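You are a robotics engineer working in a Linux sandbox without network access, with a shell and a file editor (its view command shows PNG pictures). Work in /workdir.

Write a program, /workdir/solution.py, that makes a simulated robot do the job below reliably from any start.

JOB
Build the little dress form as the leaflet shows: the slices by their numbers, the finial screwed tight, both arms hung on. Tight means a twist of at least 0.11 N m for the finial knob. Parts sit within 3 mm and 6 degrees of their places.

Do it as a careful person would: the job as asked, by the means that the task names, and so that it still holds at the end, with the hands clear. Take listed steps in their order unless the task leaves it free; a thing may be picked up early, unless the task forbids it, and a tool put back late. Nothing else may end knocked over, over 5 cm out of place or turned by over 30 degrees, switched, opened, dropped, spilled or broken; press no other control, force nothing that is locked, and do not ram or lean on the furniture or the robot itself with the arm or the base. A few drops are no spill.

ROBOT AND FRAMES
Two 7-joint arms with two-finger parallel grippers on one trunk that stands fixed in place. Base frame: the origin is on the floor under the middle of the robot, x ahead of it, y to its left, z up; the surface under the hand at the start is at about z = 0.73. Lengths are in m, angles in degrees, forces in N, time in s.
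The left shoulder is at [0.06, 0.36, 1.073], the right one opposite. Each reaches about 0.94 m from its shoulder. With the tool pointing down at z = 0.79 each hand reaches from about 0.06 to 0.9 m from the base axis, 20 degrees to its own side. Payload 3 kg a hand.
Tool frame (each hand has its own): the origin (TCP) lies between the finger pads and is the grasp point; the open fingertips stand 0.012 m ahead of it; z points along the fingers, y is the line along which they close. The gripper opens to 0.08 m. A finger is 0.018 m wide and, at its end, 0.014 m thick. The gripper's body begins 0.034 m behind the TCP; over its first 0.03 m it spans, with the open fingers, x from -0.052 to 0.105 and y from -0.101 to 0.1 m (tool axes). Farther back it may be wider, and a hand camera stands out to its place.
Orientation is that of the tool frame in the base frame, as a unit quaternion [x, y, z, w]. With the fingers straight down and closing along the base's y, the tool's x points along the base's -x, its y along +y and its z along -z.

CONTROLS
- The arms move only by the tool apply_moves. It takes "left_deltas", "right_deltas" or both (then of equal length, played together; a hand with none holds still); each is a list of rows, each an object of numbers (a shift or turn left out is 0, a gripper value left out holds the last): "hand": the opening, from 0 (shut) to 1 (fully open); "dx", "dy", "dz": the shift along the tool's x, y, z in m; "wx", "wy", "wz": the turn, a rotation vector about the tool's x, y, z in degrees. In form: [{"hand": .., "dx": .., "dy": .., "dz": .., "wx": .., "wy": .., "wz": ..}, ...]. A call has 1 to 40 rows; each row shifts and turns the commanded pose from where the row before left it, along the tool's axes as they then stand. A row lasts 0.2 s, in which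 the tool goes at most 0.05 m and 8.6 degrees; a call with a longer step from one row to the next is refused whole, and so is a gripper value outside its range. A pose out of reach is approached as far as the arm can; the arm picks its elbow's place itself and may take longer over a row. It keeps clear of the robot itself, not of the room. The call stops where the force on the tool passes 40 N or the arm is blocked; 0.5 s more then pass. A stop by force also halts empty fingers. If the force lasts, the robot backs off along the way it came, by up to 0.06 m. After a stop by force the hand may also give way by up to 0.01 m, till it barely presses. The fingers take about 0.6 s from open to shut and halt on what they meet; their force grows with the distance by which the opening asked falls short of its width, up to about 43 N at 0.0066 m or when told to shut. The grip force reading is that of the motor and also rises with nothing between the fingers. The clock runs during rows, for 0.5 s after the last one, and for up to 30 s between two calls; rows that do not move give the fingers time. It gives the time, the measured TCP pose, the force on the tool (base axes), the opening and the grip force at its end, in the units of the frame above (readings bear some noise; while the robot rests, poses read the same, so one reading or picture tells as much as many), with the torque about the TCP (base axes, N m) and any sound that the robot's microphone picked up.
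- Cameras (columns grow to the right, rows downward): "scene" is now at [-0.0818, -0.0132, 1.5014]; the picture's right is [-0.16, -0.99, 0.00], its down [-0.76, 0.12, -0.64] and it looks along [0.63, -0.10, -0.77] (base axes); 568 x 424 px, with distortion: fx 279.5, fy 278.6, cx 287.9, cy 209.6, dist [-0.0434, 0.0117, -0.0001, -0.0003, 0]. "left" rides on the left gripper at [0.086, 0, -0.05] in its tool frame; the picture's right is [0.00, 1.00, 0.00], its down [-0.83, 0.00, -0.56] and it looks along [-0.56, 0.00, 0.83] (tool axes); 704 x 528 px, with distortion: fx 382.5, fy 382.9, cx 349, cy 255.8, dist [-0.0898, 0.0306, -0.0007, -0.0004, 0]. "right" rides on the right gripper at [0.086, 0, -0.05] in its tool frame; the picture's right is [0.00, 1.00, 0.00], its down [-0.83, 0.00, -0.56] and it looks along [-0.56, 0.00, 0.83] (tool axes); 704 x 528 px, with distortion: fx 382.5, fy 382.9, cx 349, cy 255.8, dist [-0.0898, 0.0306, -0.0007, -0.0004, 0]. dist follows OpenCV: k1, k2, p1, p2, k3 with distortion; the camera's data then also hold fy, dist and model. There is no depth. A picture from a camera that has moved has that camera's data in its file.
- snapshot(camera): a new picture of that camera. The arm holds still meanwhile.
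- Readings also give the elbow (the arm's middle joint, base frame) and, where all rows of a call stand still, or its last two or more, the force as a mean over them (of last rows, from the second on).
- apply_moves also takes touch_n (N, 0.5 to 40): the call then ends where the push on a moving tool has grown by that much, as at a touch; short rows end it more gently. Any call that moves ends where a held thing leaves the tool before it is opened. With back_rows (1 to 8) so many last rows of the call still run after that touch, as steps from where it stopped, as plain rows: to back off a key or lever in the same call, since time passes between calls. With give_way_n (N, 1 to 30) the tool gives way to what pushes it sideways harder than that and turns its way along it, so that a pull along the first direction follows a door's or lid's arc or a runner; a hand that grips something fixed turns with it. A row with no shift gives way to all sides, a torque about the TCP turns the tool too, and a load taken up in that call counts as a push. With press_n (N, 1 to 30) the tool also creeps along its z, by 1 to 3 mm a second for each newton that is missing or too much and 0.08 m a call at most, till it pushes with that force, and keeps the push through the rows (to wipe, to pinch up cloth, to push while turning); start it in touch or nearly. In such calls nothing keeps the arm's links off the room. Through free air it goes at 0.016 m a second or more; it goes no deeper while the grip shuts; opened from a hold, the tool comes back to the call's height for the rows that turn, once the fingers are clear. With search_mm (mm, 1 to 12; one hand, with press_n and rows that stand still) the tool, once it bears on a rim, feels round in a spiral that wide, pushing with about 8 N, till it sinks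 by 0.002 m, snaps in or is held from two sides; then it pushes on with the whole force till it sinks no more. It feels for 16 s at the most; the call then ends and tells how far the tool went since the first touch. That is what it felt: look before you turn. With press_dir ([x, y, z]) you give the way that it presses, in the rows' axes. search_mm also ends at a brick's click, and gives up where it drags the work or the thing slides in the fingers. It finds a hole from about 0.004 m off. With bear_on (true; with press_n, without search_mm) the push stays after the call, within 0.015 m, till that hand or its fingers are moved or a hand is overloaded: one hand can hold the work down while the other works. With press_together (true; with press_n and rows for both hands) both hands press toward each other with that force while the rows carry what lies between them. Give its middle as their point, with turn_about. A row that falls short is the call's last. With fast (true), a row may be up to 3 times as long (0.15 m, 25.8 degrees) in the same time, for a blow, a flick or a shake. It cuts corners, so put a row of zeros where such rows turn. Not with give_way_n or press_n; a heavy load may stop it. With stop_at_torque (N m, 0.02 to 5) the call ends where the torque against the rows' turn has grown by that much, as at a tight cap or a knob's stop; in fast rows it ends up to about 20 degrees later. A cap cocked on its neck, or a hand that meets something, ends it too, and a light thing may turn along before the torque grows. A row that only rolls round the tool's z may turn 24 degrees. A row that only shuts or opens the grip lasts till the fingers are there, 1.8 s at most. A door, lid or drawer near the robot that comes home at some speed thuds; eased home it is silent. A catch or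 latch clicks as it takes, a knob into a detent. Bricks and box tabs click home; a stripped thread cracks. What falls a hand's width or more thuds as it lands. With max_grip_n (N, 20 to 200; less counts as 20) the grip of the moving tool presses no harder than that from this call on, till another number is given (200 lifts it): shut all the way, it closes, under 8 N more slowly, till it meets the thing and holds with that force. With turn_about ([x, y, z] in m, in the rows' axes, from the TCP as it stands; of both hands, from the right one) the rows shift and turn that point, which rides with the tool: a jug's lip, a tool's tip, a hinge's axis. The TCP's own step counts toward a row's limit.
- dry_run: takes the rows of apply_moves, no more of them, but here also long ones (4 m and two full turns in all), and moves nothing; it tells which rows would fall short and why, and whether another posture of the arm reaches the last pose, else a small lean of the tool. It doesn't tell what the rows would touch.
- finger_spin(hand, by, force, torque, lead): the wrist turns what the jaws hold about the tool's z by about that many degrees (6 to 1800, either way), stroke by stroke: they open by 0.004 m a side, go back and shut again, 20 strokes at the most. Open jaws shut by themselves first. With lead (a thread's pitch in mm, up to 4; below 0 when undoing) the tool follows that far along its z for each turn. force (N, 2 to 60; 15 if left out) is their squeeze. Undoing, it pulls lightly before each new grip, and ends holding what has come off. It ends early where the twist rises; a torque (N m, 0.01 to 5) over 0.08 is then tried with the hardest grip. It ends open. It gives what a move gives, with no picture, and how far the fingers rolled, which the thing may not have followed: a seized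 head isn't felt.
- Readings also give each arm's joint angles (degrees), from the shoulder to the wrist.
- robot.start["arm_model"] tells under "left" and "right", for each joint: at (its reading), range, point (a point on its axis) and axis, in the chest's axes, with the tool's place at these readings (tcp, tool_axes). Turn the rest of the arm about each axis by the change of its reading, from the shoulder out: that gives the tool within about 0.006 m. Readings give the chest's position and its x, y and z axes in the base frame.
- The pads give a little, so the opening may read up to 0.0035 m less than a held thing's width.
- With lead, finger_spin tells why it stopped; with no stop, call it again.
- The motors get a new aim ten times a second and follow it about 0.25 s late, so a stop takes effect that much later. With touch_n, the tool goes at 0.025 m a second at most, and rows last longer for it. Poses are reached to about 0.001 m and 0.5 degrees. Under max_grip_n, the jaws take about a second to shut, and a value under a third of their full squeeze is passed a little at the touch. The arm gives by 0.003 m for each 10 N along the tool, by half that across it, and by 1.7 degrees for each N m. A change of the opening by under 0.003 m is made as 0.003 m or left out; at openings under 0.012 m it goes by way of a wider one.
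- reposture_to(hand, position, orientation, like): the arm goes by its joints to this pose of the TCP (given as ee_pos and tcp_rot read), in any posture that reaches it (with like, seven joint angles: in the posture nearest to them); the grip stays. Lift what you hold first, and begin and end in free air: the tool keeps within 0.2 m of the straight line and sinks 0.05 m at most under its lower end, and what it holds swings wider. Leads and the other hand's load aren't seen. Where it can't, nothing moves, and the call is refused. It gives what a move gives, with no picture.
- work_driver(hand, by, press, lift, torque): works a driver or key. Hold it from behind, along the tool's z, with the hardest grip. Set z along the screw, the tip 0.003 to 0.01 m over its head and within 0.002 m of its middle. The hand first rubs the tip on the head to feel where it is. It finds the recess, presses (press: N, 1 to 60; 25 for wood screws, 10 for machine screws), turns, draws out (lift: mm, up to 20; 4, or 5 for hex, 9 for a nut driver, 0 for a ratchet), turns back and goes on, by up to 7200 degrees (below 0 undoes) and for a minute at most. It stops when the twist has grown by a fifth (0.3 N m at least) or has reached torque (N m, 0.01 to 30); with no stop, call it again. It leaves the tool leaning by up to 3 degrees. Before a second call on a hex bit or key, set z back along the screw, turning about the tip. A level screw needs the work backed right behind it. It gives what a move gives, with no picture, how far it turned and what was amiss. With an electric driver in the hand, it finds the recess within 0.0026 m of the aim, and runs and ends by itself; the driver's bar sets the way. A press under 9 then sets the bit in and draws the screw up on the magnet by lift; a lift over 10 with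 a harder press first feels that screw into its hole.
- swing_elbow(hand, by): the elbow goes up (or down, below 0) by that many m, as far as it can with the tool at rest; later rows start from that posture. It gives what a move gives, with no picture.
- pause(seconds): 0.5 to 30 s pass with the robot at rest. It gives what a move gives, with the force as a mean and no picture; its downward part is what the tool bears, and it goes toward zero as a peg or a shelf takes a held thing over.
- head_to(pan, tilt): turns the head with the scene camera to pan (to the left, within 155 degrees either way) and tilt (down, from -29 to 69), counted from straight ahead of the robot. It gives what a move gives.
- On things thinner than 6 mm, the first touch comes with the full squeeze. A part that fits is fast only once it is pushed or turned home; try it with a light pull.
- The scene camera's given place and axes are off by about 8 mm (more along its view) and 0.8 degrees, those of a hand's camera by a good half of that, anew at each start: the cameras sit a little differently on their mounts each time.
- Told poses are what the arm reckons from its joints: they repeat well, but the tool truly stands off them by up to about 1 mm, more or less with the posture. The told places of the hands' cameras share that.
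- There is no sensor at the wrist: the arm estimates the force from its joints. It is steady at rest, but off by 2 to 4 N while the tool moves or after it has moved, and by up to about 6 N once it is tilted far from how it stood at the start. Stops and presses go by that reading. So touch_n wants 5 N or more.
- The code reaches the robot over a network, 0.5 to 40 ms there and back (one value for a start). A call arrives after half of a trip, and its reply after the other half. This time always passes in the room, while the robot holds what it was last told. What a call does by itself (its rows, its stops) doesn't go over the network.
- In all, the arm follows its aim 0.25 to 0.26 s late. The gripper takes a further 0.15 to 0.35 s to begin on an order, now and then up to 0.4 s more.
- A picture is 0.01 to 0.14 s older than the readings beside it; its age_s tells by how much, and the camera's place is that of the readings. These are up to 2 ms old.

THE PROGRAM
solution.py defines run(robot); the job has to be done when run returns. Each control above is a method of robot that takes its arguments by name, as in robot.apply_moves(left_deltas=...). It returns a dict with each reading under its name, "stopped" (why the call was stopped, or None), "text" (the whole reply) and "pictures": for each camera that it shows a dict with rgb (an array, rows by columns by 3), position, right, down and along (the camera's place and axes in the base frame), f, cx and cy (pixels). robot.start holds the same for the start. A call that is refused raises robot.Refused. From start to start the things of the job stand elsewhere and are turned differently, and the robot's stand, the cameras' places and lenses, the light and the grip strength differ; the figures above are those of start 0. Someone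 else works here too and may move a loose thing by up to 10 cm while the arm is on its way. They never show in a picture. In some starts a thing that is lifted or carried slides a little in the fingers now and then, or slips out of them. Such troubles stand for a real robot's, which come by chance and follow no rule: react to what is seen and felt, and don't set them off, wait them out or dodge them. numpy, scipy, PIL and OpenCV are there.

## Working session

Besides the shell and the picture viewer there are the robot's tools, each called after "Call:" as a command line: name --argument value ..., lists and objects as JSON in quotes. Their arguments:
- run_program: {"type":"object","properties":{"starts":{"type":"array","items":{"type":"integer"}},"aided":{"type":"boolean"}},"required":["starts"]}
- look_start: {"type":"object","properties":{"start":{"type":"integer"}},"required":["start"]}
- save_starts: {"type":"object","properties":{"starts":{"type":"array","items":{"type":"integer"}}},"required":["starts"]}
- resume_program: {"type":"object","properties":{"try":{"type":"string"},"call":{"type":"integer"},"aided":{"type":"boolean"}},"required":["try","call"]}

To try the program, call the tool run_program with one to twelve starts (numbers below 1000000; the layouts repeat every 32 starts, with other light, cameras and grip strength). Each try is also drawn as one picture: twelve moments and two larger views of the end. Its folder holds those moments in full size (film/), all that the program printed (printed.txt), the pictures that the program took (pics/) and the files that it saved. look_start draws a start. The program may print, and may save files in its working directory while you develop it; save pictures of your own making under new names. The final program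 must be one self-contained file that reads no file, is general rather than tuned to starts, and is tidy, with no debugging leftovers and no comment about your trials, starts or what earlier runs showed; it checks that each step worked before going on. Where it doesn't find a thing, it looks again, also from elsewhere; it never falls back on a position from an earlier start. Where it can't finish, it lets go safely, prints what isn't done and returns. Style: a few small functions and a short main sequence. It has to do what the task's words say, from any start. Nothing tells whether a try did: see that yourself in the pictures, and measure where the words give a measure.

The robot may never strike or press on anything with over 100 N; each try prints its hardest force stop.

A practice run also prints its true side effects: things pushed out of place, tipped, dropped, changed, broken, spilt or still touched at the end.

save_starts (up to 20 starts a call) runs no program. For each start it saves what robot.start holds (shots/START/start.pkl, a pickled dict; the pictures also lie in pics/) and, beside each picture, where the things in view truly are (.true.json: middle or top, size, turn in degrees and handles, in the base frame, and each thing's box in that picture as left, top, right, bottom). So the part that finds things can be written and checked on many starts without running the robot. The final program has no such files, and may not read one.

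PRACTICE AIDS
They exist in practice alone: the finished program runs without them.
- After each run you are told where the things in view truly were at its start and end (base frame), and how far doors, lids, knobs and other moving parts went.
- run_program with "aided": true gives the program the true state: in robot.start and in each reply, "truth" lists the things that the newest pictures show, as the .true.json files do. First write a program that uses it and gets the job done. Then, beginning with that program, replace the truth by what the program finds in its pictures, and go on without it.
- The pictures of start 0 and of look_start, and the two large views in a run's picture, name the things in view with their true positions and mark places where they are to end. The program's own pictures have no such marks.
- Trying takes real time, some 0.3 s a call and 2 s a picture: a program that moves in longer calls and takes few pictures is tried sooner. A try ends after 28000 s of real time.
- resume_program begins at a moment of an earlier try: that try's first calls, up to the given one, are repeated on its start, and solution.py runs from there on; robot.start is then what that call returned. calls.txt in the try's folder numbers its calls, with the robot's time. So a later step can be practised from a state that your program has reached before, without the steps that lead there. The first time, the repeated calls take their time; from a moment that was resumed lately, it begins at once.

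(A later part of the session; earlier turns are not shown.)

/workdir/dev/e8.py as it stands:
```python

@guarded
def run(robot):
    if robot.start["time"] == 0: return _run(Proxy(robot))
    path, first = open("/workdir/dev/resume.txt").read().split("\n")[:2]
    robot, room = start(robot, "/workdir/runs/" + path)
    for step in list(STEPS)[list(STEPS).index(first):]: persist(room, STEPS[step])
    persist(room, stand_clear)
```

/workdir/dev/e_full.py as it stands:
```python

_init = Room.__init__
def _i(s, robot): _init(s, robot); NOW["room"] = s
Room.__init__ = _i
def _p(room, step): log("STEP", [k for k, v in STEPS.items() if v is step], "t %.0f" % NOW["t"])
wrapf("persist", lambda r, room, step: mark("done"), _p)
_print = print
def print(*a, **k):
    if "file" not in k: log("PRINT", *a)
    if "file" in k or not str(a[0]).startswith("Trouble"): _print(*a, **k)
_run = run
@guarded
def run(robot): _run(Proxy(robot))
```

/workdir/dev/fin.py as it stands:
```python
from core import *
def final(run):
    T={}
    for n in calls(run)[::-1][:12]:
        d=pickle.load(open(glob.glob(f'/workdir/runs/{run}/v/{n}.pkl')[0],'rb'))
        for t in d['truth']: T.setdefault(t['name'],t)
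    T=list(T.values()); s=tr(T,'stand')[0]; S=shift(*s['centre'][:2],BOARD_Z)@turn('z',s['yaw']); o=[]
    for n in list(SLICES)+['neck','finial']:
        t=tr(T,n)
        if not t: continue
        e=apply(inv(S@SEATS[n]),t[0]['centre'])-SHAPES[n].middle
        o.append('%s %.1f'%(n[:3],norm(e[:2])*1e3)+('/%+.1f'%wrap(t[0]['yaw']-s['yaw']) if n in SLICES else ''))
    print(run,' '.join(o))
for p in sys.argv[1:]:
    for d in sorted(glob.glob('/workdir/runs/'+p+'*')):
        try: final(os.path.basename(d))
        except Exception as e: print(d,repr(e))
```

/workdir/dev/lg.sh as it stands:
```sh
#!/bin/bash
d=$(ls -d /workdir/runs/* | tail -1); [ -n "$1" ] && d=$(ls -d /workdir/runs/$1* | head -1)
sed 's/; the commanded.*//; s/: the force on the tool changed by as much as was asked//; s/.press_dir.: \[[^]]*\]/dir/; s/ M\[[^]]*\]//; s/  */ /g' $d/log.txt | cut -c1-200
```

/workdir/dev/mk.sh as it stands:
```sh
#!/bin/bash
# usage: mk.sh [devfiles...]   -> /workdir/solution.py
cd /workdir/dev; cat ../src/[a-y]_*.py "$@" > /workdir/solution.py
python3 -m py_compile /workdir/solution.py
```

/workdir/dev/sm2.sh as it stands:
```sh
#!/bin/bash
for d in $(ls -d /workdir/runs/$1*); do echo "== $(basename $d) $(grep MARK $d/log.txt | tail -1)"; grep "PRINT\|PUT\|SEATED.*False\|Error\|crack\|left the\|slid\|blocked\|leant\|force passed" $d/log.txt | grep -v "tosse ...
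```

```bash
cd /workdir/dev; grep "TOSS\|search\|refit\|HUNT\|TAKE\|SEATED\|STEP" ../runs/051_start47/log.txt | cut -c1-150 | sed 's/ s [01]\.[0-9]* \[[^]]*\]//' | awk -F'[][]' '$2>410' | head -120
```

```text
[418] PRINT TOSS disc 6
[426] HUNT disc
[434] HUNT disc
[441] TAKE disc right w29 tilt -1 cost 0.31
[451] PRINT TOSS disc 20
[459] HUNT disc
[474] HUNT disc
[481] TAKE disc left w29 tilt -1 cost 0.53
[494] PRINT TOSS disc 40
[501] HUNT disc
[520] HUNT disc
[527] TAKE disc right w29 tilt -1 cost 0.08
[538]   refit disc 0.55 T [-0.5  0.5 -0.5] yaw 120.4 tilt 0.4/0
[544]   refit disc 0.45 T [-2.5  0.2  1.1] yaw 127.6 tilt 0.9/0
[547]   refit disc 0.44 T [-2.5  0.3  1. ] yaw 128.1 tilt 1.1/0
[550]   refit disc 0.47 T [-1.7  0.3  0.5] yaw 118.9 tilt 0.9/0
[559]   refit disc 0.68 T [-1.1  1.1 -1.1] yaw 120.3 tilt 1.4/0
[559] SEATED disc True
[559] STEP ['mounting the finial'] t 767
[559] TAKE finial left w22 tilt 50 cost 2.35
[568] TAKE finial left w22 tilt 50 cost 2.38
[578] PRINT TOSS finial 30
[585] HUNT finial
[601] HUNT finial
[612] TAKE finial left w22 tilt 40 cost 2.10
[630]   refit finial 0.73 T [0.5 0.5 0.9] yaw -137.5 tilt 89.6/90
[636]   refit finial 0.67 T [-0.1  2.  -0.1] yaw -172.0 tilt 1.0/1
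[639]   refit finial 0.67 T [-0.5  1.8 -0.6] yaw -172.1 tilt 1.2/1
[642]   refit finial 0.63 T [-0.4  2.5 -0.8] yaw -172.0 tilt 0.3/1
[651]   refit finial 0.64 T [ 0.2  1.8 -0.6] yaw -171.6 tilt 1.4/0
[651] SEATED finial True
[651] STEP ['tightening the finial'] t 913
[667]   refit finial 0.78 T [ 0.5  1.  -0.6] yaw -138.8 tilt 0.2/0
[667] SEATED finial True
[667] STEP ['mounting the first arm'] t 1092
[691] TAKE first arm right w22 tilt -22 cost 1.03
[707] PRINT TOSS first arm 10
[715] HUNT first arm
[724]   refit first arm 0.14 T [-8.1 12.5 15.8] yaw -34.3 tilt 23.3/3
[725] HUNT first arm
[739] TAKE first arm right w22 tilt -13 cost 0.62
[752] PRINT TOSS first arm 19
[760] HUNT first arm
[767]   refit first arm 0.34 T [23.6 -4.   4.6] yaw -2.6 tilt 34.2/2
[776] HUNT first arm
[790] TAKE first arm right w22 tilt -22 cost 1.04
[804] PRINT TOSS first arm 30
[812] HUNT first arm
[820]   refit first arm 0.16 T [  0.1   4.2 -33.7] yaw -19.6 tilt 6.3/11
[820]   refit first arm 0.75 T [-1.   1.4 -0. ] yaw 0.5 tilt 11.4/11
[829] HUNT first arm
[843] TAKE first arm right w22 tilt -41 cost 1.65
[885]   refit first arm 0.71 T [-1.1  0.7 -0.6] yaw -1.3 tilt 2.7/2
[885] SEATED first arm True
[885] STEP ['mounting the second arm'] t 1407
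[904] TAKE second arm right w22 tilt -12 cost 0.46
[919] PRINT TOSS second arm 14
[927] HUNT second arm
[935]   refit second arm 0.75 T [ 0.1  1.6 -0.7] yaw 0.2 tilt 3.5/3
[936] HUNT second arm
[950] TAKE second arm right w22 tilt -23 cost 0.88
[964] PRINT TOSS second arm 22
[972] HUNT second arm
[980]   refit second arm 0.54 T [ 0.1 -0.8 -0.3] yaw -1.2 tilt 1.0/3
[989] HUNT second arm
[1003] TAKE second arm right w22 tilt -13 cost 0.48
[1017] PRINT TOSS second arm 42
[1025] HUNT second arm
[1042] HUNT second arm
[1056] TAKE second arm right w22 tilt -20 cost 0.81
[1097]   refit second arm 0.70 T [-1.1  0.7 -0.9] yaw 0.4 tilt 2.7/3
[1097] SEATED second arm True
[1097] STEP ['straightening the form'] t 1723
[1104] STEP [] t 1736
```

```bash
cd /workdir/dev; ./mk.sh z_dev.py e_full.py e8.py
```

```text
(no output)
```

Call:
run_program --starts '[112,113,114,115,116,117,118,119,120,121,122,123]' --aided true

```text
start 112: the program ran to its end; ended at 1502 s after 915 calls; force stops 0; side effects: none; picture: runs/052_start112/film.png
truly, at the start (base frame, m): dress form stand middle [0.536, -0.091, 0.78], turned 149.0 degrees; hem slice middle [0.615, -0.286, 0.753], turned 14.0 degrees; hip slice middle [0.415, 0.214, 0.753], turned -12.0 degrees; belly slice middle [0.538, -0.434, 0.753], turned 83.0 degrees; waist slice middle [0.591, 0.066, 0.753], turned -173.0 degrees; midriff slice middle [0.385, -0.359, 0.753], turned 1.0 degrees; rib slice middle [0.576, 0.298, 0.753], turned -103.0 degrees; bust slice middle [0.484, 0.113, 0.753], turned 157.0 degrees; shoulder slice middle [0.431, -0.461, 0.754], turned -127.0 degrees; form neck middle [0.67, -0.108, 0.759], turned 54.0 degrees; neck disc middle [0.402, -0.114, 0.749], turned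 -90.0 degrees; form arm middle [0.617, -0.519, 0.797], turned -90.0 degrees; form arm middle [0.616, -0.419, 0.797], turned 90.0 degrees; finial knob middle [0.787, -0.375, 0.741], turned 172.0 degrees; green work board middle [0.517, -0.114, 0.782], turned -90.0 degrees; dress form leaflet middle [0.848, -0.027, 0.863], turned -85.0 degrees
truly, at the end (base frame, m): dress form stand middle [0.536, -0.091, 0.78], turned 149.0 degrees; hem slice middle [0.536, -0.092, 0.828], turned 149.0 degrees; hip slice middle [0.535, -0.092, 0.848], turned 148.0 degrees; belly slice middle [0.535, -0.092, 0.868], turned 146.0 degrees; waist slice middle [0.537, -0.09, 0.888], turned 146.0 degrees; midriff slice middle [0.538, -0.088, 0.908], turned 146.0 degrees; rib slice middle [0.539, -0.088, 0.927], turned 147.0 degrees; bust slice middle [0.539, -0.088, 0.947], turned 148.0 degrees; shoulder slice middle [0.537, -0.091, 0.968], turned 147.0 degrees; form neck middle [0.537, -0.092, 0.993], turned 55.0 degrees; neck disc middle [0.537, -0.092, 1.002], turned -106.0 degrees; form arm middle [0.578, -0.118, 0.936], turned -33.0 degrees; form arm middle [0.496, -0.065, 0.936], turned 147.0 degrees; finial knob middle [0.537, -0.092, 1.019], turned 63.0 degrees
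The dress form is built.

start 113: the program ran to its end; ended at 1199 s after 698 calls; force stops 0; side effects: none; picture: runs/052_start113/film.png
truly, at the start (base frame, m): dress form stand middle [0.626, -0.007, 0.78], turned 165.0 degrees; hem slice middle [0.749, -0.18, 0.753], turned 51.0 degrees; hip slice middle [0.508, 0.313, 0.753], turned -178.0 degrees; belly slice middle [0.653, -0.332, 0.753], turned -131.0 degrees; waist slice middle [0.726, 0.264, 0.753], turned 38.0 degrees; midriff slice middle [0.481, -0.226, 0.753], turned -107.0 degrees; rib slice middle [0.687, 0.382, 0.753], turned 6.0 degrees; bust slice middle [0.569, 0.151, 0.753], turned -128.0 degrees; shoulder slice middle [0.463, -0.374, 0.754], turned -85.0 degrees; form neck middle [0.787, 0.178, 0.759], turned 169.0 degrees; neck disc middle [0.51, -0.01, 0.749], turned -90.0 degrees; form arm middle [0.725, -0.415, 0.797], turned -90.0 degrees; form arm middle [0.725, -0.315, 0.797], turned 90.0 degrees; finial knob middle [0.49, 0.204, 0.75], turned -134.0 degrees; green work board middle [0.625, -0.01, 0.782], turned -90.0 degrees
truly, at the end (base frame, m): dress form stand middle [0.635, -0.05, 0.78], turned 165.0 degrees; hem slice middle [0.635, -0.052, 0.828], turned 165.0 degrees; hip slice middle [0.635, -0.052, 0.848], turned 164.0 degrees; belly slice middle [0.635, -0.051, 0.868], turned 162.0 degrees; waist slice middle [0.636, -0.049, 0.888], turned 163.0 degrees; midriff slice middle [0.637, -0.048, 0.908], turned 163.0 degrees; rib slice middle [0.637, -0.047, 0.927], turned 165.0 degrees; bust slice middle [0.637, -0.047, 0.947], turned 165.0 degrees; shoulder slice middle [0.636, -0.051, 0.968], turned 164.0 degrees; form neck middle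 [0.636, -0.051, 0.993], turned 161.0 degrees; neck disc middle [0.636, -0.052, 1.002], turned -80.0 degrees; form arm middle [0.684, -0.064, 0.936], turned -16.0 degrees; form arm middle [0.589, -0.038, 0.936], turned 164.0 degrees; finial knob middle [0.636, -0.051, 1.019], turned 143.0 degrees
The dress form is built.

start 114: the program ran to its end; ended at 1560 s after 884 calls; force stops 2, the hardest at 40 N; side effects: none; picture: runs/052_start114/film.png
truly, at the start (base frame, m): dress form stand middle [0.64, 0.0, 0.78], turned -90.0 degrees; hem slice middle [0.707, -0.168, 0.753], turned -148.0 degrees; hip slice middle [0.494, 0.314, 0.753], turned -57.0 degrees; belly slice middle [0.624, -0.361, 0.753], turned -169.0 degrees; waist slice middle [0.736, 0.26, 0.753], turned -117.0 degrees; midriff slice middle [0.568, -0.223, 0.753], turned 54.0 degrees; rib slice middle [0.64, 0.415, 0.753], turned -38.0 degrees; bust slice middle [0.621, 0.135, 0.753], turned 7.0 degrees; shoulder slice middle [0.501, -0.331, 0.754], turned 0.0 degrees; form neck middle [0.75, -0.037, 0.759], turned 133.0 degrees; neck disc middle [0.505, 0.0, 0.749], turned -90.0 degrees; form arm middle [0.72, -0.405, 0.797], turned -90.0 degrees; form arm middle [0.72, -0.305, 0.797], turned 90.0 degrees; finial knob middle [0.492, 0.204, 0.75], turned -160.0 degrees; green work board middle [0.62, 0.0, 0.782], turned -90.0 degrees; dress form leaflet middle [0.902, 0.043, 0.863], turned -89.0 degrees
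truly, at the end (base frame, m): dress form stand middle [0.629, -0.01, 0.78], turned -90.0 degrees; hem slice middle [0.631, -0.01, 0.828], turned -90.0 degrees; hip slice middle [0.631, -0.01, 0.848], turned -91.0 degrees; belly slice middle [0.63, -0.009, 0.868], turned -92.0 degrees; waist slice middle [0.628, -0.009, 0.888], turned -90.0 degrees; midriff slice middle [0.626, -0.009, 0.908], turned -90.0 degrees; rib slice middle [0.625, -0.009, 0.927], turned -89.0 degrees; bust slice middle [0.625, -0.009, 0.947], turned -88.0 degrees; shoulder slice middle [0.629, -0.009, 0.968], turned -89.0 degrees; form neck middle [0.629, -0.009, 0.993], turned -91.0 degrees; neck disc middle [0.63, -0.009, 1.002], turned -96.0 degrees; form arm middle [0.628, 0.04, 0.936], turned 91.0 degrees; form arm middle [0.63, -0.058, 0.936], turned -89.0 degrees; finial knob middle [0.629, -0.009, 1.019], turned 103.0 degrees
The dress form is built.

start 115: the program ran to its end; ended at 1043 s after 587 calls; force stops 0; side effects: none; picture: runs/052_start115/film.png
truly, at the start (base frame, m): dress form stand middle [0.681, -0.009, 0.78], turned 103.0 degrees; hem slice middle [0.717, -0.21, 0.753], turned -82.0 degrees; hip slice middle [0.465, 0.372, 0.753], turned 50.0 degrees; belly slice middle [0.642, -0.405, 0.753], turned 118.0 degrees; waist slice middle [0.773, 0.207, 0.753], turned 100.0 degrees; midriff slice middle [0.461, -0.251, 0.753], turned -125.0 degrees; rib slice middle [0.686, 0.419, 0.753], turned -149.0 degrees; bust slice middle [0.586, 0.261, 0.753], turned -179.0 degrees; shoulder slice middle [0.515, -0.37, 0.754], turned -95.0 degrees; form neck middle [0.491, 0.112, 0.759], turned 140.0 degrees; neck disc middle [0.51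, -0.01, 0.749], turned -90.0 degrees; form arm middle [0.725, -0.415, 0.797], turned -90.0 degrees; form arm middle [0.725, -0.315, 0.797], turned 90.0 degrees; finial knob middle [0.746, -0.124, 0.75], turned 123.0 degrees; green work board middle [0.625, -0.01, 0.782], turned -90.0 degrees; dress form leaflet middle [0.935, 0.048, 0.863], turned -89.0 degrees
truly, at the end (base frame, m): dress form stand middle [0.681, -0.009, 0.78], turned 103.0 degrees; hem slice middle [0.679, -0.009, 0.828], turned 103.0 degrees; hip slice middle [0.679, -0.009, 0.848], turned 102.0 degrees; belly slice middle [0.68, -0.008, 0.868], turned 102.0 degrees; waist slice middle [0.682, -0.008, 0.888], turned 101.0 degrees; midriff slice middle [0.684, -0.008, 0.908], turned 101.0 degrees; rib slice middle [0.684, -0.008, 0.927], turned 101.0 degrees; bust slice middle [0.684, -0.008, 0.947], turned 102.0 degrees; shoulder slice middle [0.681, -0.009, 0.968], turned 103.0 degrees; form neck middle [0.681, -0.009, 0.993], turned 100.0 degrees; neck disc middle [0.681, -0.009, 1.002], turned -112.0 degrees; form arm middle [0.691, -0.058, 0.936], turned -78.0 degrees; form arm middle [0.67, 0.039, 0.936], turned 103.0 degrees; finial knob middle [0.681, -0.009, 1.019], turned 153.0 degrees
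The dress form is built.

start 116: the program ran to its end; ended at 1183 s after 655 calls; force stops 0; side effects: none; picture: runs/052_start116/film.png
truly, at the start (base frame, m): dress form stand middle [0.595, -0.01, 0.78], turned -90.0 degrees; hem slice middle [0.692, -0.192, 0.753], turned 124.0 degrees; hip slice middle [0.495, 0.287, 0.753], turned -15.0 degrees; belly slice middle [0.577, -0.387, 0.753], turned -167.0 degrees; waist slice middle [0.709, 0.093, 0.753], turned 94.0 degrees; midriff slice middle [0.531, -0.229, 0.753], turned 135.0 degrees; rib slice middle [0.749, 0.271, 0.751], turned -18.0 degrees; bust slice middle [0.62, 0.21, 0.753], turned -11.0 degrees; shoulder slice middle [0.434, -0.326, 0.754], turned 96.0 degrees; form neck middle [0.517, -0.142, 0.759], turned -32.0 degrees; neck disc middle [0.46, -0.01, 0.749], turned -90.0 degrees; form arm middle [0.675, -0.415, 0.797], turned -90.0 degrees; form arm middle [0.675, -0.315, 0.797], turned 90.0 degrees; finial knob middle [0.722, -0.038, 0.75], turned -158.0 degrees; green work board middle [0.575, -0.01, 0.782], turned -90.0 degrees; dress form leaflet middle [0.911, -0.041, 0.863], turned -91.0 degrees
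truly, at the end (base frame, m): dress form stand middle [0.595, -0.01, 0.78], turned -90.0 degrees; hem slice middle [0.597, -0.01, 0.828], turned -90.0 degrees; hip slice middle [0.597, -0.01, 0.848], turned -92.0 degrees; belly slice middle [0.596, -0.01, 0.868], turned -92.0 degrees; waist slice middle [0.594, -0.009, 0.888], turned -93.0 degrees; midriff slice middle [0.591, -0.009, 0.907], turned -93.0 degrees; rib slice middle [0.59, -0.01, 0.927], turned -91.0 degrees; bust slice middle [0.591, -0.01, 0.947], turned -91.0 degrees; shoulder slice middle [0.594, -0.011, 0.968], turned -92.0 degrees; form neck middle [0.595, -0.011, 0.993], turned -2.0 degrees; neck disc middle [0.596, -0.011, 1.002], turned -76.0 degrees; form arm middle [0.596, 0.039, 0.936], turned 88.0 degrees; form arm middle [0.593, -0.06, 0.936], turned -93.0 degrees; finial knob middle [0.595, -0.011, 1.019], turned 145.0 degrees
The dress form is built.

start 117: the program ran to its end; ended at 1197 s after 634 calls; force stops 0; side effects: none; picture: runs/052_start117/film.png
truly, at the start (base frame, m): dress form stand middle [0.692, 0.073, 0.78], turned -93.0 degrees; hem slice middle [0.739, -0.045, 0.753], turned -177.0 degrees; hip slice middle [0.455, 0.404, 0.753], turned -26.0 degrees; belly slice middle [0.652, -0.307, 0.753], turned -162.0 degrees; waist slice middle [0.723, 0.229, 0.753], turned -106.0 degrees; midriff slice middle [0.522, -0.174, 0.753], turned 159.0 degrees; rib slice middle [0.736, 0.465, 0.753], turned -73.0 degrees; bust slice middle [0.588, 0.339, 0.753], turned -117.0 degrees; shoulder slice middle [0.519, -0.318, 0.754], turned -32.0 degrees; form neck middle [0.505, 0.037, 0.759], turned -90.0 degrees; neck disc middle [0.503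, 0.082, 0.749], turned -89.0 degrees; form arm middle [0.725, -0.32, 0.797], turned -89.0 degrees; form arm middle [0.723, -0.22, 0.797], turned 91.0 degrees; finial knob middle [0.593, -0.1, 0.75], turned 113.0 degrees; green work board middle [0.618, 0.083, 0.782], turned -89.0 degrees
truly, at the end (base frame, m): dress form stand middle [0.637, 0.074, 0.78], turned -68.0 degrees; hem slice middle [0.638, 0.075, 0.828], turned -69.0 degrees; hip slice middle [0.638, 0.075, 0.848], turned -70.0 degrees; belly slice middle [0.638, 0.074, 0.868], turned -72.0 degrees; waist slice middle [0.636, 0.074, 0.888], turned -70.0 degrees; midriff slice middle [0.634, 0.073, 0.908], turned -70.0 degrees; rib slice middle [0.633, 0.073, 0.927], turned -70.0 degrees; bust slice middle [0.634, 0.073, 0.947], turned -70.0 degrees; shoulder slice middle [0.637, 0.074, 0.968], turned -70.0 degrees; form neck middle [0.637, 0.074, 0.993], turned -72.0 degrees; neck disc middle [0.638, 0.074, 1.002], turned -101.0 degrees; form arm middle [0.62, 0.12, 0.936], turned 110.0 degrees; form arm middle [0.654, 0.028, 0.936], turned -70.0 degrees; finial knob middle [0.637, 0.074, 1.019], turned -175.0 degrees
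The dress form is built.

start 118: the program ran to its end; ended at 1128 s after 621 calls; force stops 0; side effects: none; picture: runs/052_start118/film.png
truly, at the start (base frame, m): dress form stand middle [0.651, -0.115, 0.78], turned -89.0 degrees; hem slice middle [0.726, -0.313, 0.753], turned -81.0 degrees; hip slice middle [0.497, 0.184, 0.753], turned 4.0 degrees; belly slice middle [0.653, -0.464, 0.753], turned 11.0 degrees; waist slice middle [0.766, 0.004, 0.753], turned 9.0 degrees; midriff slice middle [0.596, -0.326, 0.753], turned -164.0 degrees; rib slice middle [0.784, 0.212, 0.753], turned -157.0 degrees; bust slice middle [0.632, 0.088, 0.753], turned -65.0 degrees; shoulder slice middle [0.552, -0.514, 0.754], turned 111.0 degrees; form neck middle [0.758, -0.228, 0.759], turned -15.0 degrees; neck disc middle [0.516, -0.117, 0.749], turned -89.0 degrees; form arm middle [0.738, -0.518, 0.797], turned -89.0 degrees; form arm middle [0.736, -0.418, 0.797], turned 91.0 degrees; finial knob middle [0.486, -0.245, 0.75], turned 169.0 degrees; green work board middle [0.631, -0.115, 0.782], turned -89.0 degrees
truly, at the end (base frame, m): dress form stand middle [0.651, -0.115, 0.78], turned -89.0 degrees; hem slice middle [0.652, -0.115, 0.828], turned -88.0 degrees; hip slice middle [0.652, -0.115, 0.848], turned -89.0 degrees; belly slice middle [0.652, -0.115, 0.868], turned -90.0 degrees; waist slice middle [0.65, -0.115, 0.888], turned -90.0 degrees; midriff slice middle [0.648, -0.115, 0.908], turned -89.0 degrees; rib slice middle [0.647, -0.115, 0.927], turned -89.0 degrees; bust slice middle [0.647, -0.114, 0.947], turned -88.0 degrees; shoulder slice middle [0.65, -0.114, 0.968], turned -89.0 degrees; form neck middle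 [0.651, -0.114, 0.993], turned 1.0 degrees; neck disc middle [0.651, -0.114, 1.002], turned -86.0 degrees; form arm middle [0.65, -0.065, 0.936], turned 91.0 degrees; form arm middle [0.652, -0.164, 0.936], turned -89.0 degrees; finial knob middle [0.651, -0.114, 1.019], turned -170.0 degrees
The dress form is built.

start 119: the program ran to its end; ended at 1211 s after 683 calls; force stops 0; side effects: none; picture: runs/052_start119/film.png
truly, at the start (base frame, m): dress form stand middle [0.665, 0.165, 0.78], turned 161.0 degrees; hem slice middle [0.709, -0.081, 0.753], turned -135.0 degrees; hip slice middle [0.541, 0.391, 0.753], turned -90.0 degrees; belly slice middle [0.65, -0.277, 0.753], turned 1.0 degrees; waist slice middle [0.757, 0.308, 0.753], turned 64.0 degrees; midriff slice middle [0.485, -0.138, 0.753], turned 73.0 degrees; rib slice middle [0.793, 0.475, 0.753], turned 126.0 degrees; bust slice middle [0.627, 0.331, 0.753], turned -103.0 degrees; shoulder slice middle [0.476, -0.294, 0.754], turned -29.0 degrees; form neck middle [0.482, 0.165, 0.759], turned -133.0 degrees; neck disc middle [0.513, 0.102, 0.749], turned -91.0 degrees; form arm middle [0.722, -0.306, 0.797], turned -91.0 degrees; form arm middle [0.723, -0.206, 0.797], turned 89.0 degrees; finial knob middle [0.495, 0.019, 0.75], turned -1.0 degrees; green work board middle [0.628, 0.1, 0.782], turned -91.0 degrees
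truly, at the end (base frame, m): dress form stand middle [0.637, 0.07, 0.78], turned 136.0 degrees; hem slice middle [0.636, 0.07, 0.828], turned 136.0 degrees; hip slice middle [0.636, 0.07, 0.848], turned 134.0 degrees; belly slice middle [0.636, 0.07, 0.868], turned 133.0 degrees; waist slice middle [0.638, 0.072, 0.888], turned 133.0 degrees; midriff slice middle [0.639, 0.073, 0.908], turned 133.0 degrees; rib slice middle [0.64, 0.074, 0.927], turned 135.0 degrees; bust slice middle [0.64, 0.074, 0.947], turned 136.0 degrees; shoulder slice middle [0.637, 0.072, 0.968], turned 136.0 degrees; form neck middle [0.637, 0.071, 0.993], turned -137.0 degrees; neck disc middle [0.636, 0.071, 1.002], turned -91.0 degrees; form arm middle [0.673, 0.037, 0.936], turned -44.0 degrees; form arm middle [0.601, 0.107, 0.936], turned 133.0 degrees; finial knob middle [0.637, 0.071, 1.019], turned 146.0 degrees
The dress form is built.

start 120: the program ran to its end; ended at 1394 s after 864 calls; force stops 0; side effects: none; picture: runs/052_start120/film.png
truly, at the start (base frame, m): dress form stand middle [0.621, -0.206, 0.78], turned 161.0 degrees; hem slice middle [0.755, -0.269, 0.753], turned 94.0 degrees; hip slice middle [0.573, 0.251, 0.753], turned 31.0 degrees; belly slice middle [0.651, -0.457, 0.753], turned 134.0 degrees; waist slice middle [0.758, 0.106, 0.753], turned -11.0 degrees; midriff slice middle [0.543, -0.355, 0.753], turned 131.0 degrees; rib slice middle [0.751, 0.323, 0.753], turned 22.0 degrees; bust slice middle [0.595, 0.123, 0.753], turned 80.0 degrees; shoulder slice middle [0.476, -0.485, 0.754], turned 67.0 degrees; form neck middle [0.76, 0.031, 0.759], turned 88.0 degrees; neck disc middle [0.51, -0.11, 0.749], turned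 -90.0 degrees; form arm middle [0.725, -0.515, 0.797], turned -90.0 degrees; form arm middle [0.725, -0.415, 0.797], turned 90.0 degrees; finial knob middle [0.74, -0.064, 0.75], turned -3.0 degrees; green work board middle [0.625, -0.11, 0.782], turned -90.0 degrees
truly, at the end (base frame, m): dress form stand middle [0.614, -0.04, 0.78], turned 161.0 degrees; hem slice middle [0.614, -0.041, 0.828], turned 160.0 degrees; hip slice middle [0.614, -0.041, 0.848], turned 160.0 degrees; belly slice middle [0.614, -0.041, 0.868], turned 160.0 degrees; waist slice middle [0.615, -0.039, 0.888], turned 160.0 degrees; midriff slice middle [0.616, -0.037, 0.907], turned 161.0 degrees; rib slice middle [0.616, -0.036, 0.927], turned 162.0 degrees; bust slice middle [0.616, -0.036, 0.947], turned 161.0 degrees; shoulder slice middle [0.614, -0.04, 0.968], turned 161.0 degrees; form neck middle [0.614, -0.041, 0.993], turned 71.0 degrees; neck disc middle [0.615, -0.041, 1.002], turned -107.0 degrees; form arm middle [0.725, -0.514, 0.797], turned -90.0 degrees; form arm middle [0.725, -0.416, 0.797], turned 90.0 degrees; finial knob middle [0.844, -0.037, 0.741], turned -24.0 degrees
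Not done: mounting the finial, tightening the finial, mounting the first arm, mounting the second arm, straightening the form

start 121: the program ran to its end; ended at 1482 s after 847 calls; force stops 0; side effects: none; picture: runs/052_start121/film.png
truly, at the start (base frame, m): dress form stand middle [0.576, -0.047, 0.78], turned 173.0 degrees; hem slice middle [0.754, -0.074, 0.753], turned 169.0 degrees; hip slice middle [0.477, 0.401, 0.753], turned -79.0 degrees; belly slice middle [0.652, -0.322, 0.753], turned 20.0 degrees; waist slice middle [0.793, 0.366, 0.751], turned -124.0 degrees; midriff slice middle [0.534, -0.174, 0.753], turned -97.0 degrees; rib slice middle [0.701, 0.463, 0.753], turned 176.0 degrees; bust slice middle [0.607, 0.248, 0.753], turned -141.0 degrees; shoulder slice middle [0.499, -0.26, 0.754], turned 9.0 degrees; form neck middle [0.551, 0.414, 0.759], turned 39.0 degrees; neck disc middle [0.512, 0.055, 0.749], turned -89.0 degrees; form arm middle [0.737, -0.345, 0.797], turned -89.0 degrees; form arm middle [0.734, -0.245, 0.797], turned 91.0 degrees; finial knob middle [0.82, 0.166, 0.741], turned -25.0 degrees; green work board middle [0.627, 0.057, 0.782], turned -89.0 degrees
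truly, at the end (base frame, m): dress form stand middle [0.559, -0.045, 0.78], turned -162.0 degrees; hem slice middle [0.56, -0.046, 0.828], turned -163.0 degrees; hip slice middle [0.559, -0.046, 0.848], turned -164.0 degrees; belly slice middle [0.559, -0.046, 0.868], turned -166.0 degrees; waist slice middle [0.559, -0.044, 0.888], turned -165.0 degrees; midriff slice middle [0.558, -0.042, 0.908], turned -163.0 degrees; rib slice middle [0.558, -0.041, 0.927], turned -162.0 degrees; bust slice middle [0.558, -0.041, 0.947], turned -162.0 degrees; shoulder slice middle [0.559, -0.044, 0.968], turned -162.0 degrees; form neck middle [0.559, -0.045, 0.993], turned 15.0 degrees; neck disc middle [0.56, -0.045, 1.002], turned -104.0 degrees; form arm middle [0.607, -0.03, 0.936], turned 17.0 degrees; form arm middle [0.512, -0.059, 0.936], turned -162.0 degrees; finial knob middle [0.559, -0.045, 1.019], turned -7.0 degrees
The dress form is built.

start 122: the program ran to its end; ended at 1039 s after 603 calls; force stops 0; side effects: none; picture: runs/052_start122/film.png
truly, at the start (base frame, m): dress form stand middle [0.639, 0.072, 0.78], turned 67.0 degrees; hem slice middle [0.662, -0.104, 0.753], turned 172.0 degrees; hip slice middle [0.496, 0.483, 0.752], turned 146.0 degrees; belly slice middle [0.586, -0.294, 0.753], turned 102.0 degrees; waist slice middle [0.66, 0.218, 0.753], turned -96.0 degrees; midriff slice middle [0.447, -0.208, 0.753], turned 79.0 degrees; rib slice middle [0.67, 0.309, 0.753], turned 163.0 degrees; bust slice middle [0.528, 0.259, 0.753], turned 132.0 degrees; shoulder slice middle [0.468, -0.322, 0.754], turned -94.0 degrees; form neck middle [0.588, 0.363, 0.759], turned -124.0 degrees; neck disc middle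 [0.459, 0.038, 0.749], turned -89.0 degrees; form arm middle [0.679, -0.364, 0.797], turned -89.0 degrees; form arm middle [0.678, -0.265, 0.797], turned 91.0 degrees; finial knob middle [0.486, -0.01, 0.75], turned -110.0 degrees; green work board middle [0.574, 0.039, 0.782], turned -89.0 degrees; dress form leaflet middle [0.9, -0.01, 0.863], turned -97.0 degrees
truly, at the end (base frame, m): dress form stand middle [0.639, 0.072, 0.78], turned 67.0 degrees; hem slice middle [0.638, 0.072, 0.828], turned 67.0 degrees; hip slice middle [0.638, 0.073, 0.848], turned 65.0 degrees; belly slice middle [0.638, 0.072, 0.868], turned 64.0 degrees; waist slice middle [0.64, 0.071, 0.888], turned 65.0 degrees; midriff slice middle [0.642, 0.071, 0.908], turned 65.0 degrees; rib slice middle [0.643, 0.071, 0.927], turned 66.0 degrees; bust slice middle [0.643, 0.071, 0.947], turned 67.0 degrees; shoulder slice middle [0.639, 0.072, 0.968], turned 67.0 degrees; form neck middle [0.639, 0.072, 0.993], turned -115.0 degrees; neck disc middle [0.638, 0.072, 1.002], turned -101.0 degrees; form arm middle [0.62, 0.027, 0.936], turned -113.0 degrees; form arm middle [0.658, 0.118, 0.936], turned 67.0 degrees; finial knob middle [0.639, 0.072, 1.019], turned 170.0 degrees
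The dress form is built.

start 123: the program ran to its end; ended at 1202 s after 702 calls; force stops 0; side effects: none; picture: runs/052_start123/film.png
truly, at the start (base frame, m): dress form stand middle [0.605, -0.068, 0.78], turned 30.0 degrees; hem slice middle [0.618, -0.22, 0.753], turned -82.0 degrees; hip slice middle [0.39, 0.377, 0.753], turned 103.0 degrees; belly slice middle [0.543, -0.369, 0.753], turned -63.0 degrees; waist slice middle [0.66, 0.167, 0.753], turned -106.0 degrees; midriff slice middle [0.383, -0.233, 0.753], turned 158.0 degrees; rib slice middle [0.656, 0.376, 0.753], turned 49.0 degrees; bust slice middle [0.528, 0.156, 0.753], turned -14.0 degrees; shoulder slice middle [0.376, -0.336, 0.754], turned -13.0 degrees; form neck middle [0.5, 0.243, 0.759], turned 55.0 degrees; neck disc middle [0.413, -0.019, 0.749], turned -90.0 degrees; form arm middle [0.626, -0.425, 0.797], turned -90.0 degrees; form arm middle [0.626, -0.325, 0.797], turned 90.0 degrees; finial knob middle [0.383, 0.032, 0.75], turned -154.0 degrees; green work board middle [0.528, -0.019, 0.782], turned -90.0 degrees; dress form leaflet middle [0.845, -0.112, 0.863], turned -88.0 degrees
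truly, at the end (base frame, m): dress form stand middle [0.605, -0.068, 0.78], turned 30.0 degrees; hem slice middle [0.604, -0.066, 0.828], turned 31.0 degrees; hip slice middle [0.604, -0.066, 0.848], turned 30.0 degrees; belly slice middle [0.604, -0.066, 0.868], turned 30.0 degrees; waist slice middle [0.605, -0.068, 0.888], turned 31.0 degrees; midriff slice middle [0.606, -0.07, 0.908], turned 31.0 degrees; rib slice middle [0.606, -0.071, 0.927], turned 31.0 degrees; bust slice middle [0.607, -0.071, 0.947], turned 31.0 degrees; shoulder slice middle [0.605, -0.069, 0.968], turned 31.0 degrees; form neck middle [0.605, -0.069, 0.993], turned 30.0 degrees; neck disc middle [0.605, -0.068, 1.002], turned -92.0 degrees; form arm middle [0.562, -0.093, 0.936], turned -149.0 degrees; form arm middle [0.647, -0.043, 0.936], turned 31.0 degrees; finial knob middle [0.605, -0.069, 1.019], turned -177.0 degrees
The dress form is built.
```

```bash
cd /workdir/dev; ./sm2.sh 052 70 14; python3 fin.py 052 | awk '{print $1, $(NF-5), $(NF-4), $(NF-3), $(NF-2), $(NF-1), $NF}'
```

```text
== 052_start112 [915] MARK done real 3211
[64] PUT [ 0 -0 0] right w30;[533] the first arm is not in the fingers;[535] PUT [ 0 -0 0] right w22;[585] the first arm is not in the fingers;[587] PUT [ 0 -0 0] right w22;[645] the first arm is not in the fingers;[647] PUT [ 0 -0 0] right w22;[707] the first arm is not in the fingers;[709] PUT [ 0 -0 0] right w22;[768] the first arm is not in the fingers;[770] PUT [ 0 -0 0] right w22;[915] The dress form is built.;
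== 052_start113 [698] MARK done real 3070
[102] PUT [ 0 -0 0] right w55;[163] reposture_to stopped (left hand): the held thing left the tool; ;[163] the left arm did not get to its posture;[228] PUT [ 0 -0 0] right w11;[698] The dress form is built.;
== 052_start114 [884] MARK done real 3615
[61] PUT [ 0 -0 0] left w55;[89] PUT [0 0 0] right w30;[433] reposture_to heard: thud | stopped (right hand): the held thing ;[433] the right arm did not get to its posture;[622] reposture_to heard: thud | stopped (right hand): the held thing ;[622] the right arm did not get to its posture;[768] reposture_to heard: thud | stopped (right hand): the held thing ;[768] the right arm did not get to its posture;[809] PUT [ 0 -0 0] right w17;[884] The dress form is built.;
== 052_start115 [587] MARK done real 2528
[587] The dress form is built.;
== 052_start116 [655] MARK done real 3143
[66] PUT [0 0 0] right w22;[360] SEATED shoulder False;[360] the shoulder did not go into its place;[655] The dress form is built.;
== 052_start117 [629] MARK done real 3124
[64] PUT [0 0 0] left w55;[629] The dress form is built.;
== 052_start118 [621] MARK done real 3031
[621] The dress form is built.;
== 052_start119 [683] MARK done real 3071
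[63] PUT [0 0 0] left w55;[336] reposture_to heard: thud | stopped (left hand): the held thing l;[336] the left arm did not get to its posture;[368] reposture_to stopped (right hand): the held thing left the tool;;[368] the right arm did not get to its posture;[683] The dress form is built.;
== 052_start120 [864] MARK done real 2747
[60] PUT [ 0 -0 0] right w55;[156] PUT [ 0 -0 0] right w11;[437] SEATED neck False;[437] the neck did not go into its place;[561] PUT [0 0 0] right w27;[562] reposture_to heard: thud | stopped (right hand): the held thing ;[562] the right arm did not get to its posture;[623] PUSH finial;[623] no grip is found for the finial;[682] PUSH finial;[682] no grip is found for the finial;[741] PUSH finial;[741] no grip is found for the finial;[800] PUSH finial;
== 052_start121 [847] MARK done real 3316
[68] PUT [ 0 -0 0] left w55;[335] SEATED bust False;[335] the bust did not go into its place;[389] apply_moves stopped in row 5 (left hand): the held thing left th;[391] the shoulder is not in the fingers;[539] PUT [0 0 0] left w27;[633] reposture_to heard: thud | stopped (right hand): the held thing ;[633] the right arm did not get to its posture;[692] the fingers met something;[694] PUT [0 0 0] right w19;[847] The dress form is built.;
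== 052_start122 [603] MARK done real 2433
[603] The dress form is built.;
== 052_start123 [702] MARK done real 3038
[211] PUT [ 0 -0 0] right w11;[702] The dress form is built.;
052_start112 sho 1.6/-1.0 nec 2.2 fin 2.0
052_start113 sho 1.7/-1.0 nec 1.4 fin 1.4
052_start114 sho 1.1/+1.0 nec 1.0 fin 0.0
052_start115 sho 0.5/+0.0 nec 0.0 fin 0.0
052_start116 sho 0.5/-1.0 nec 1.0 fin 1.0
052_start117 sho 0.5/-2.0 nec 0.0 fin 0.0
052_start118 sho 1.1/+0.0 nec 1.0 fin 1.0
052_start119 sho 1.7/+0.0 nec 1.0 fin 1.0
052_start120 sho 0.5/+0.0 nec 1.0 fin 230.0
052_start121 sho 0.5/+0.0 nec 0.0 fin 0.0
052_start122 sho 0.5/+0.0 nec 0.0 fin 0.0
052_start123 sho 0.6/+1.0 nec 1.0 fin 1.0
```

```bash
cd /workdir; ls; ls runs | tail -20; wc -l src/*.py; cat dev/mk.sh dev/L.sh dev/sm2.sh
```

```text
__pycache__
dev
pics
runs
shots
solution.py
src
start0
050_start105
050_start106
050_start107
050_start108
050_start109
050_start110
050_start111
051_start47
052_start112
052_start113
052_start114
052_start115
052_start116
052_start117
052_start118
052_start119
052_start120
052_start121
052_start122
052_start123
  100 src/a_geom.py
   86 src/b_arm.py
  101 src/b_hand.py
  130 src/c_shape.py
  139 src/d_view.py
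   84 src/e_calib.py
  232 src/f_search.py
  149 src/g_room.py
  303 src/h_plan.py
  165 src/i_look.py
  194 src/j_carry.py
  236 src/k_build.py
   77 src/l_main.py
 1996 total
#!/bin/bash
# usage: mk.sh [devfiles...]   -> /workdir/solution.py
cd /workdir/dev; cat ../src/[a-y]_*.py "$@" > /workdir/solution.py
python3 -m py_compile /workdir/solution.py
#!/bin/bash
cd /workdir/dev; ./lg.sh $1 | awk -F'[][]' -v a=$2 -v b=$3 '$2>=a && $2<=b' | grep -v "travel\|fingers 8" | cut -c1-${4:-170}
#!/bin/bash
for d in $(ls -d /workdir/runs/$1*); do echo "== $(basename $d) $(grep MARK $d/log.txt | tail -1)"; grep "PRINT\|PUT\|SEATED.*False\|Error\|crack\|left the\|slid\|blocked\|leant\|force passed" $d/log.txt | grep -v "tossed\|ASSUME" | sed 's/PRINT //; s/Trouble: //; s/ tilt.*//; s/\.[0-9][0-9]*\( *\)/\1/g; s/  */ /g' | cut -c1-${2:-90} | head -${3:-60} | tr '\n' ';'; echo; done
```

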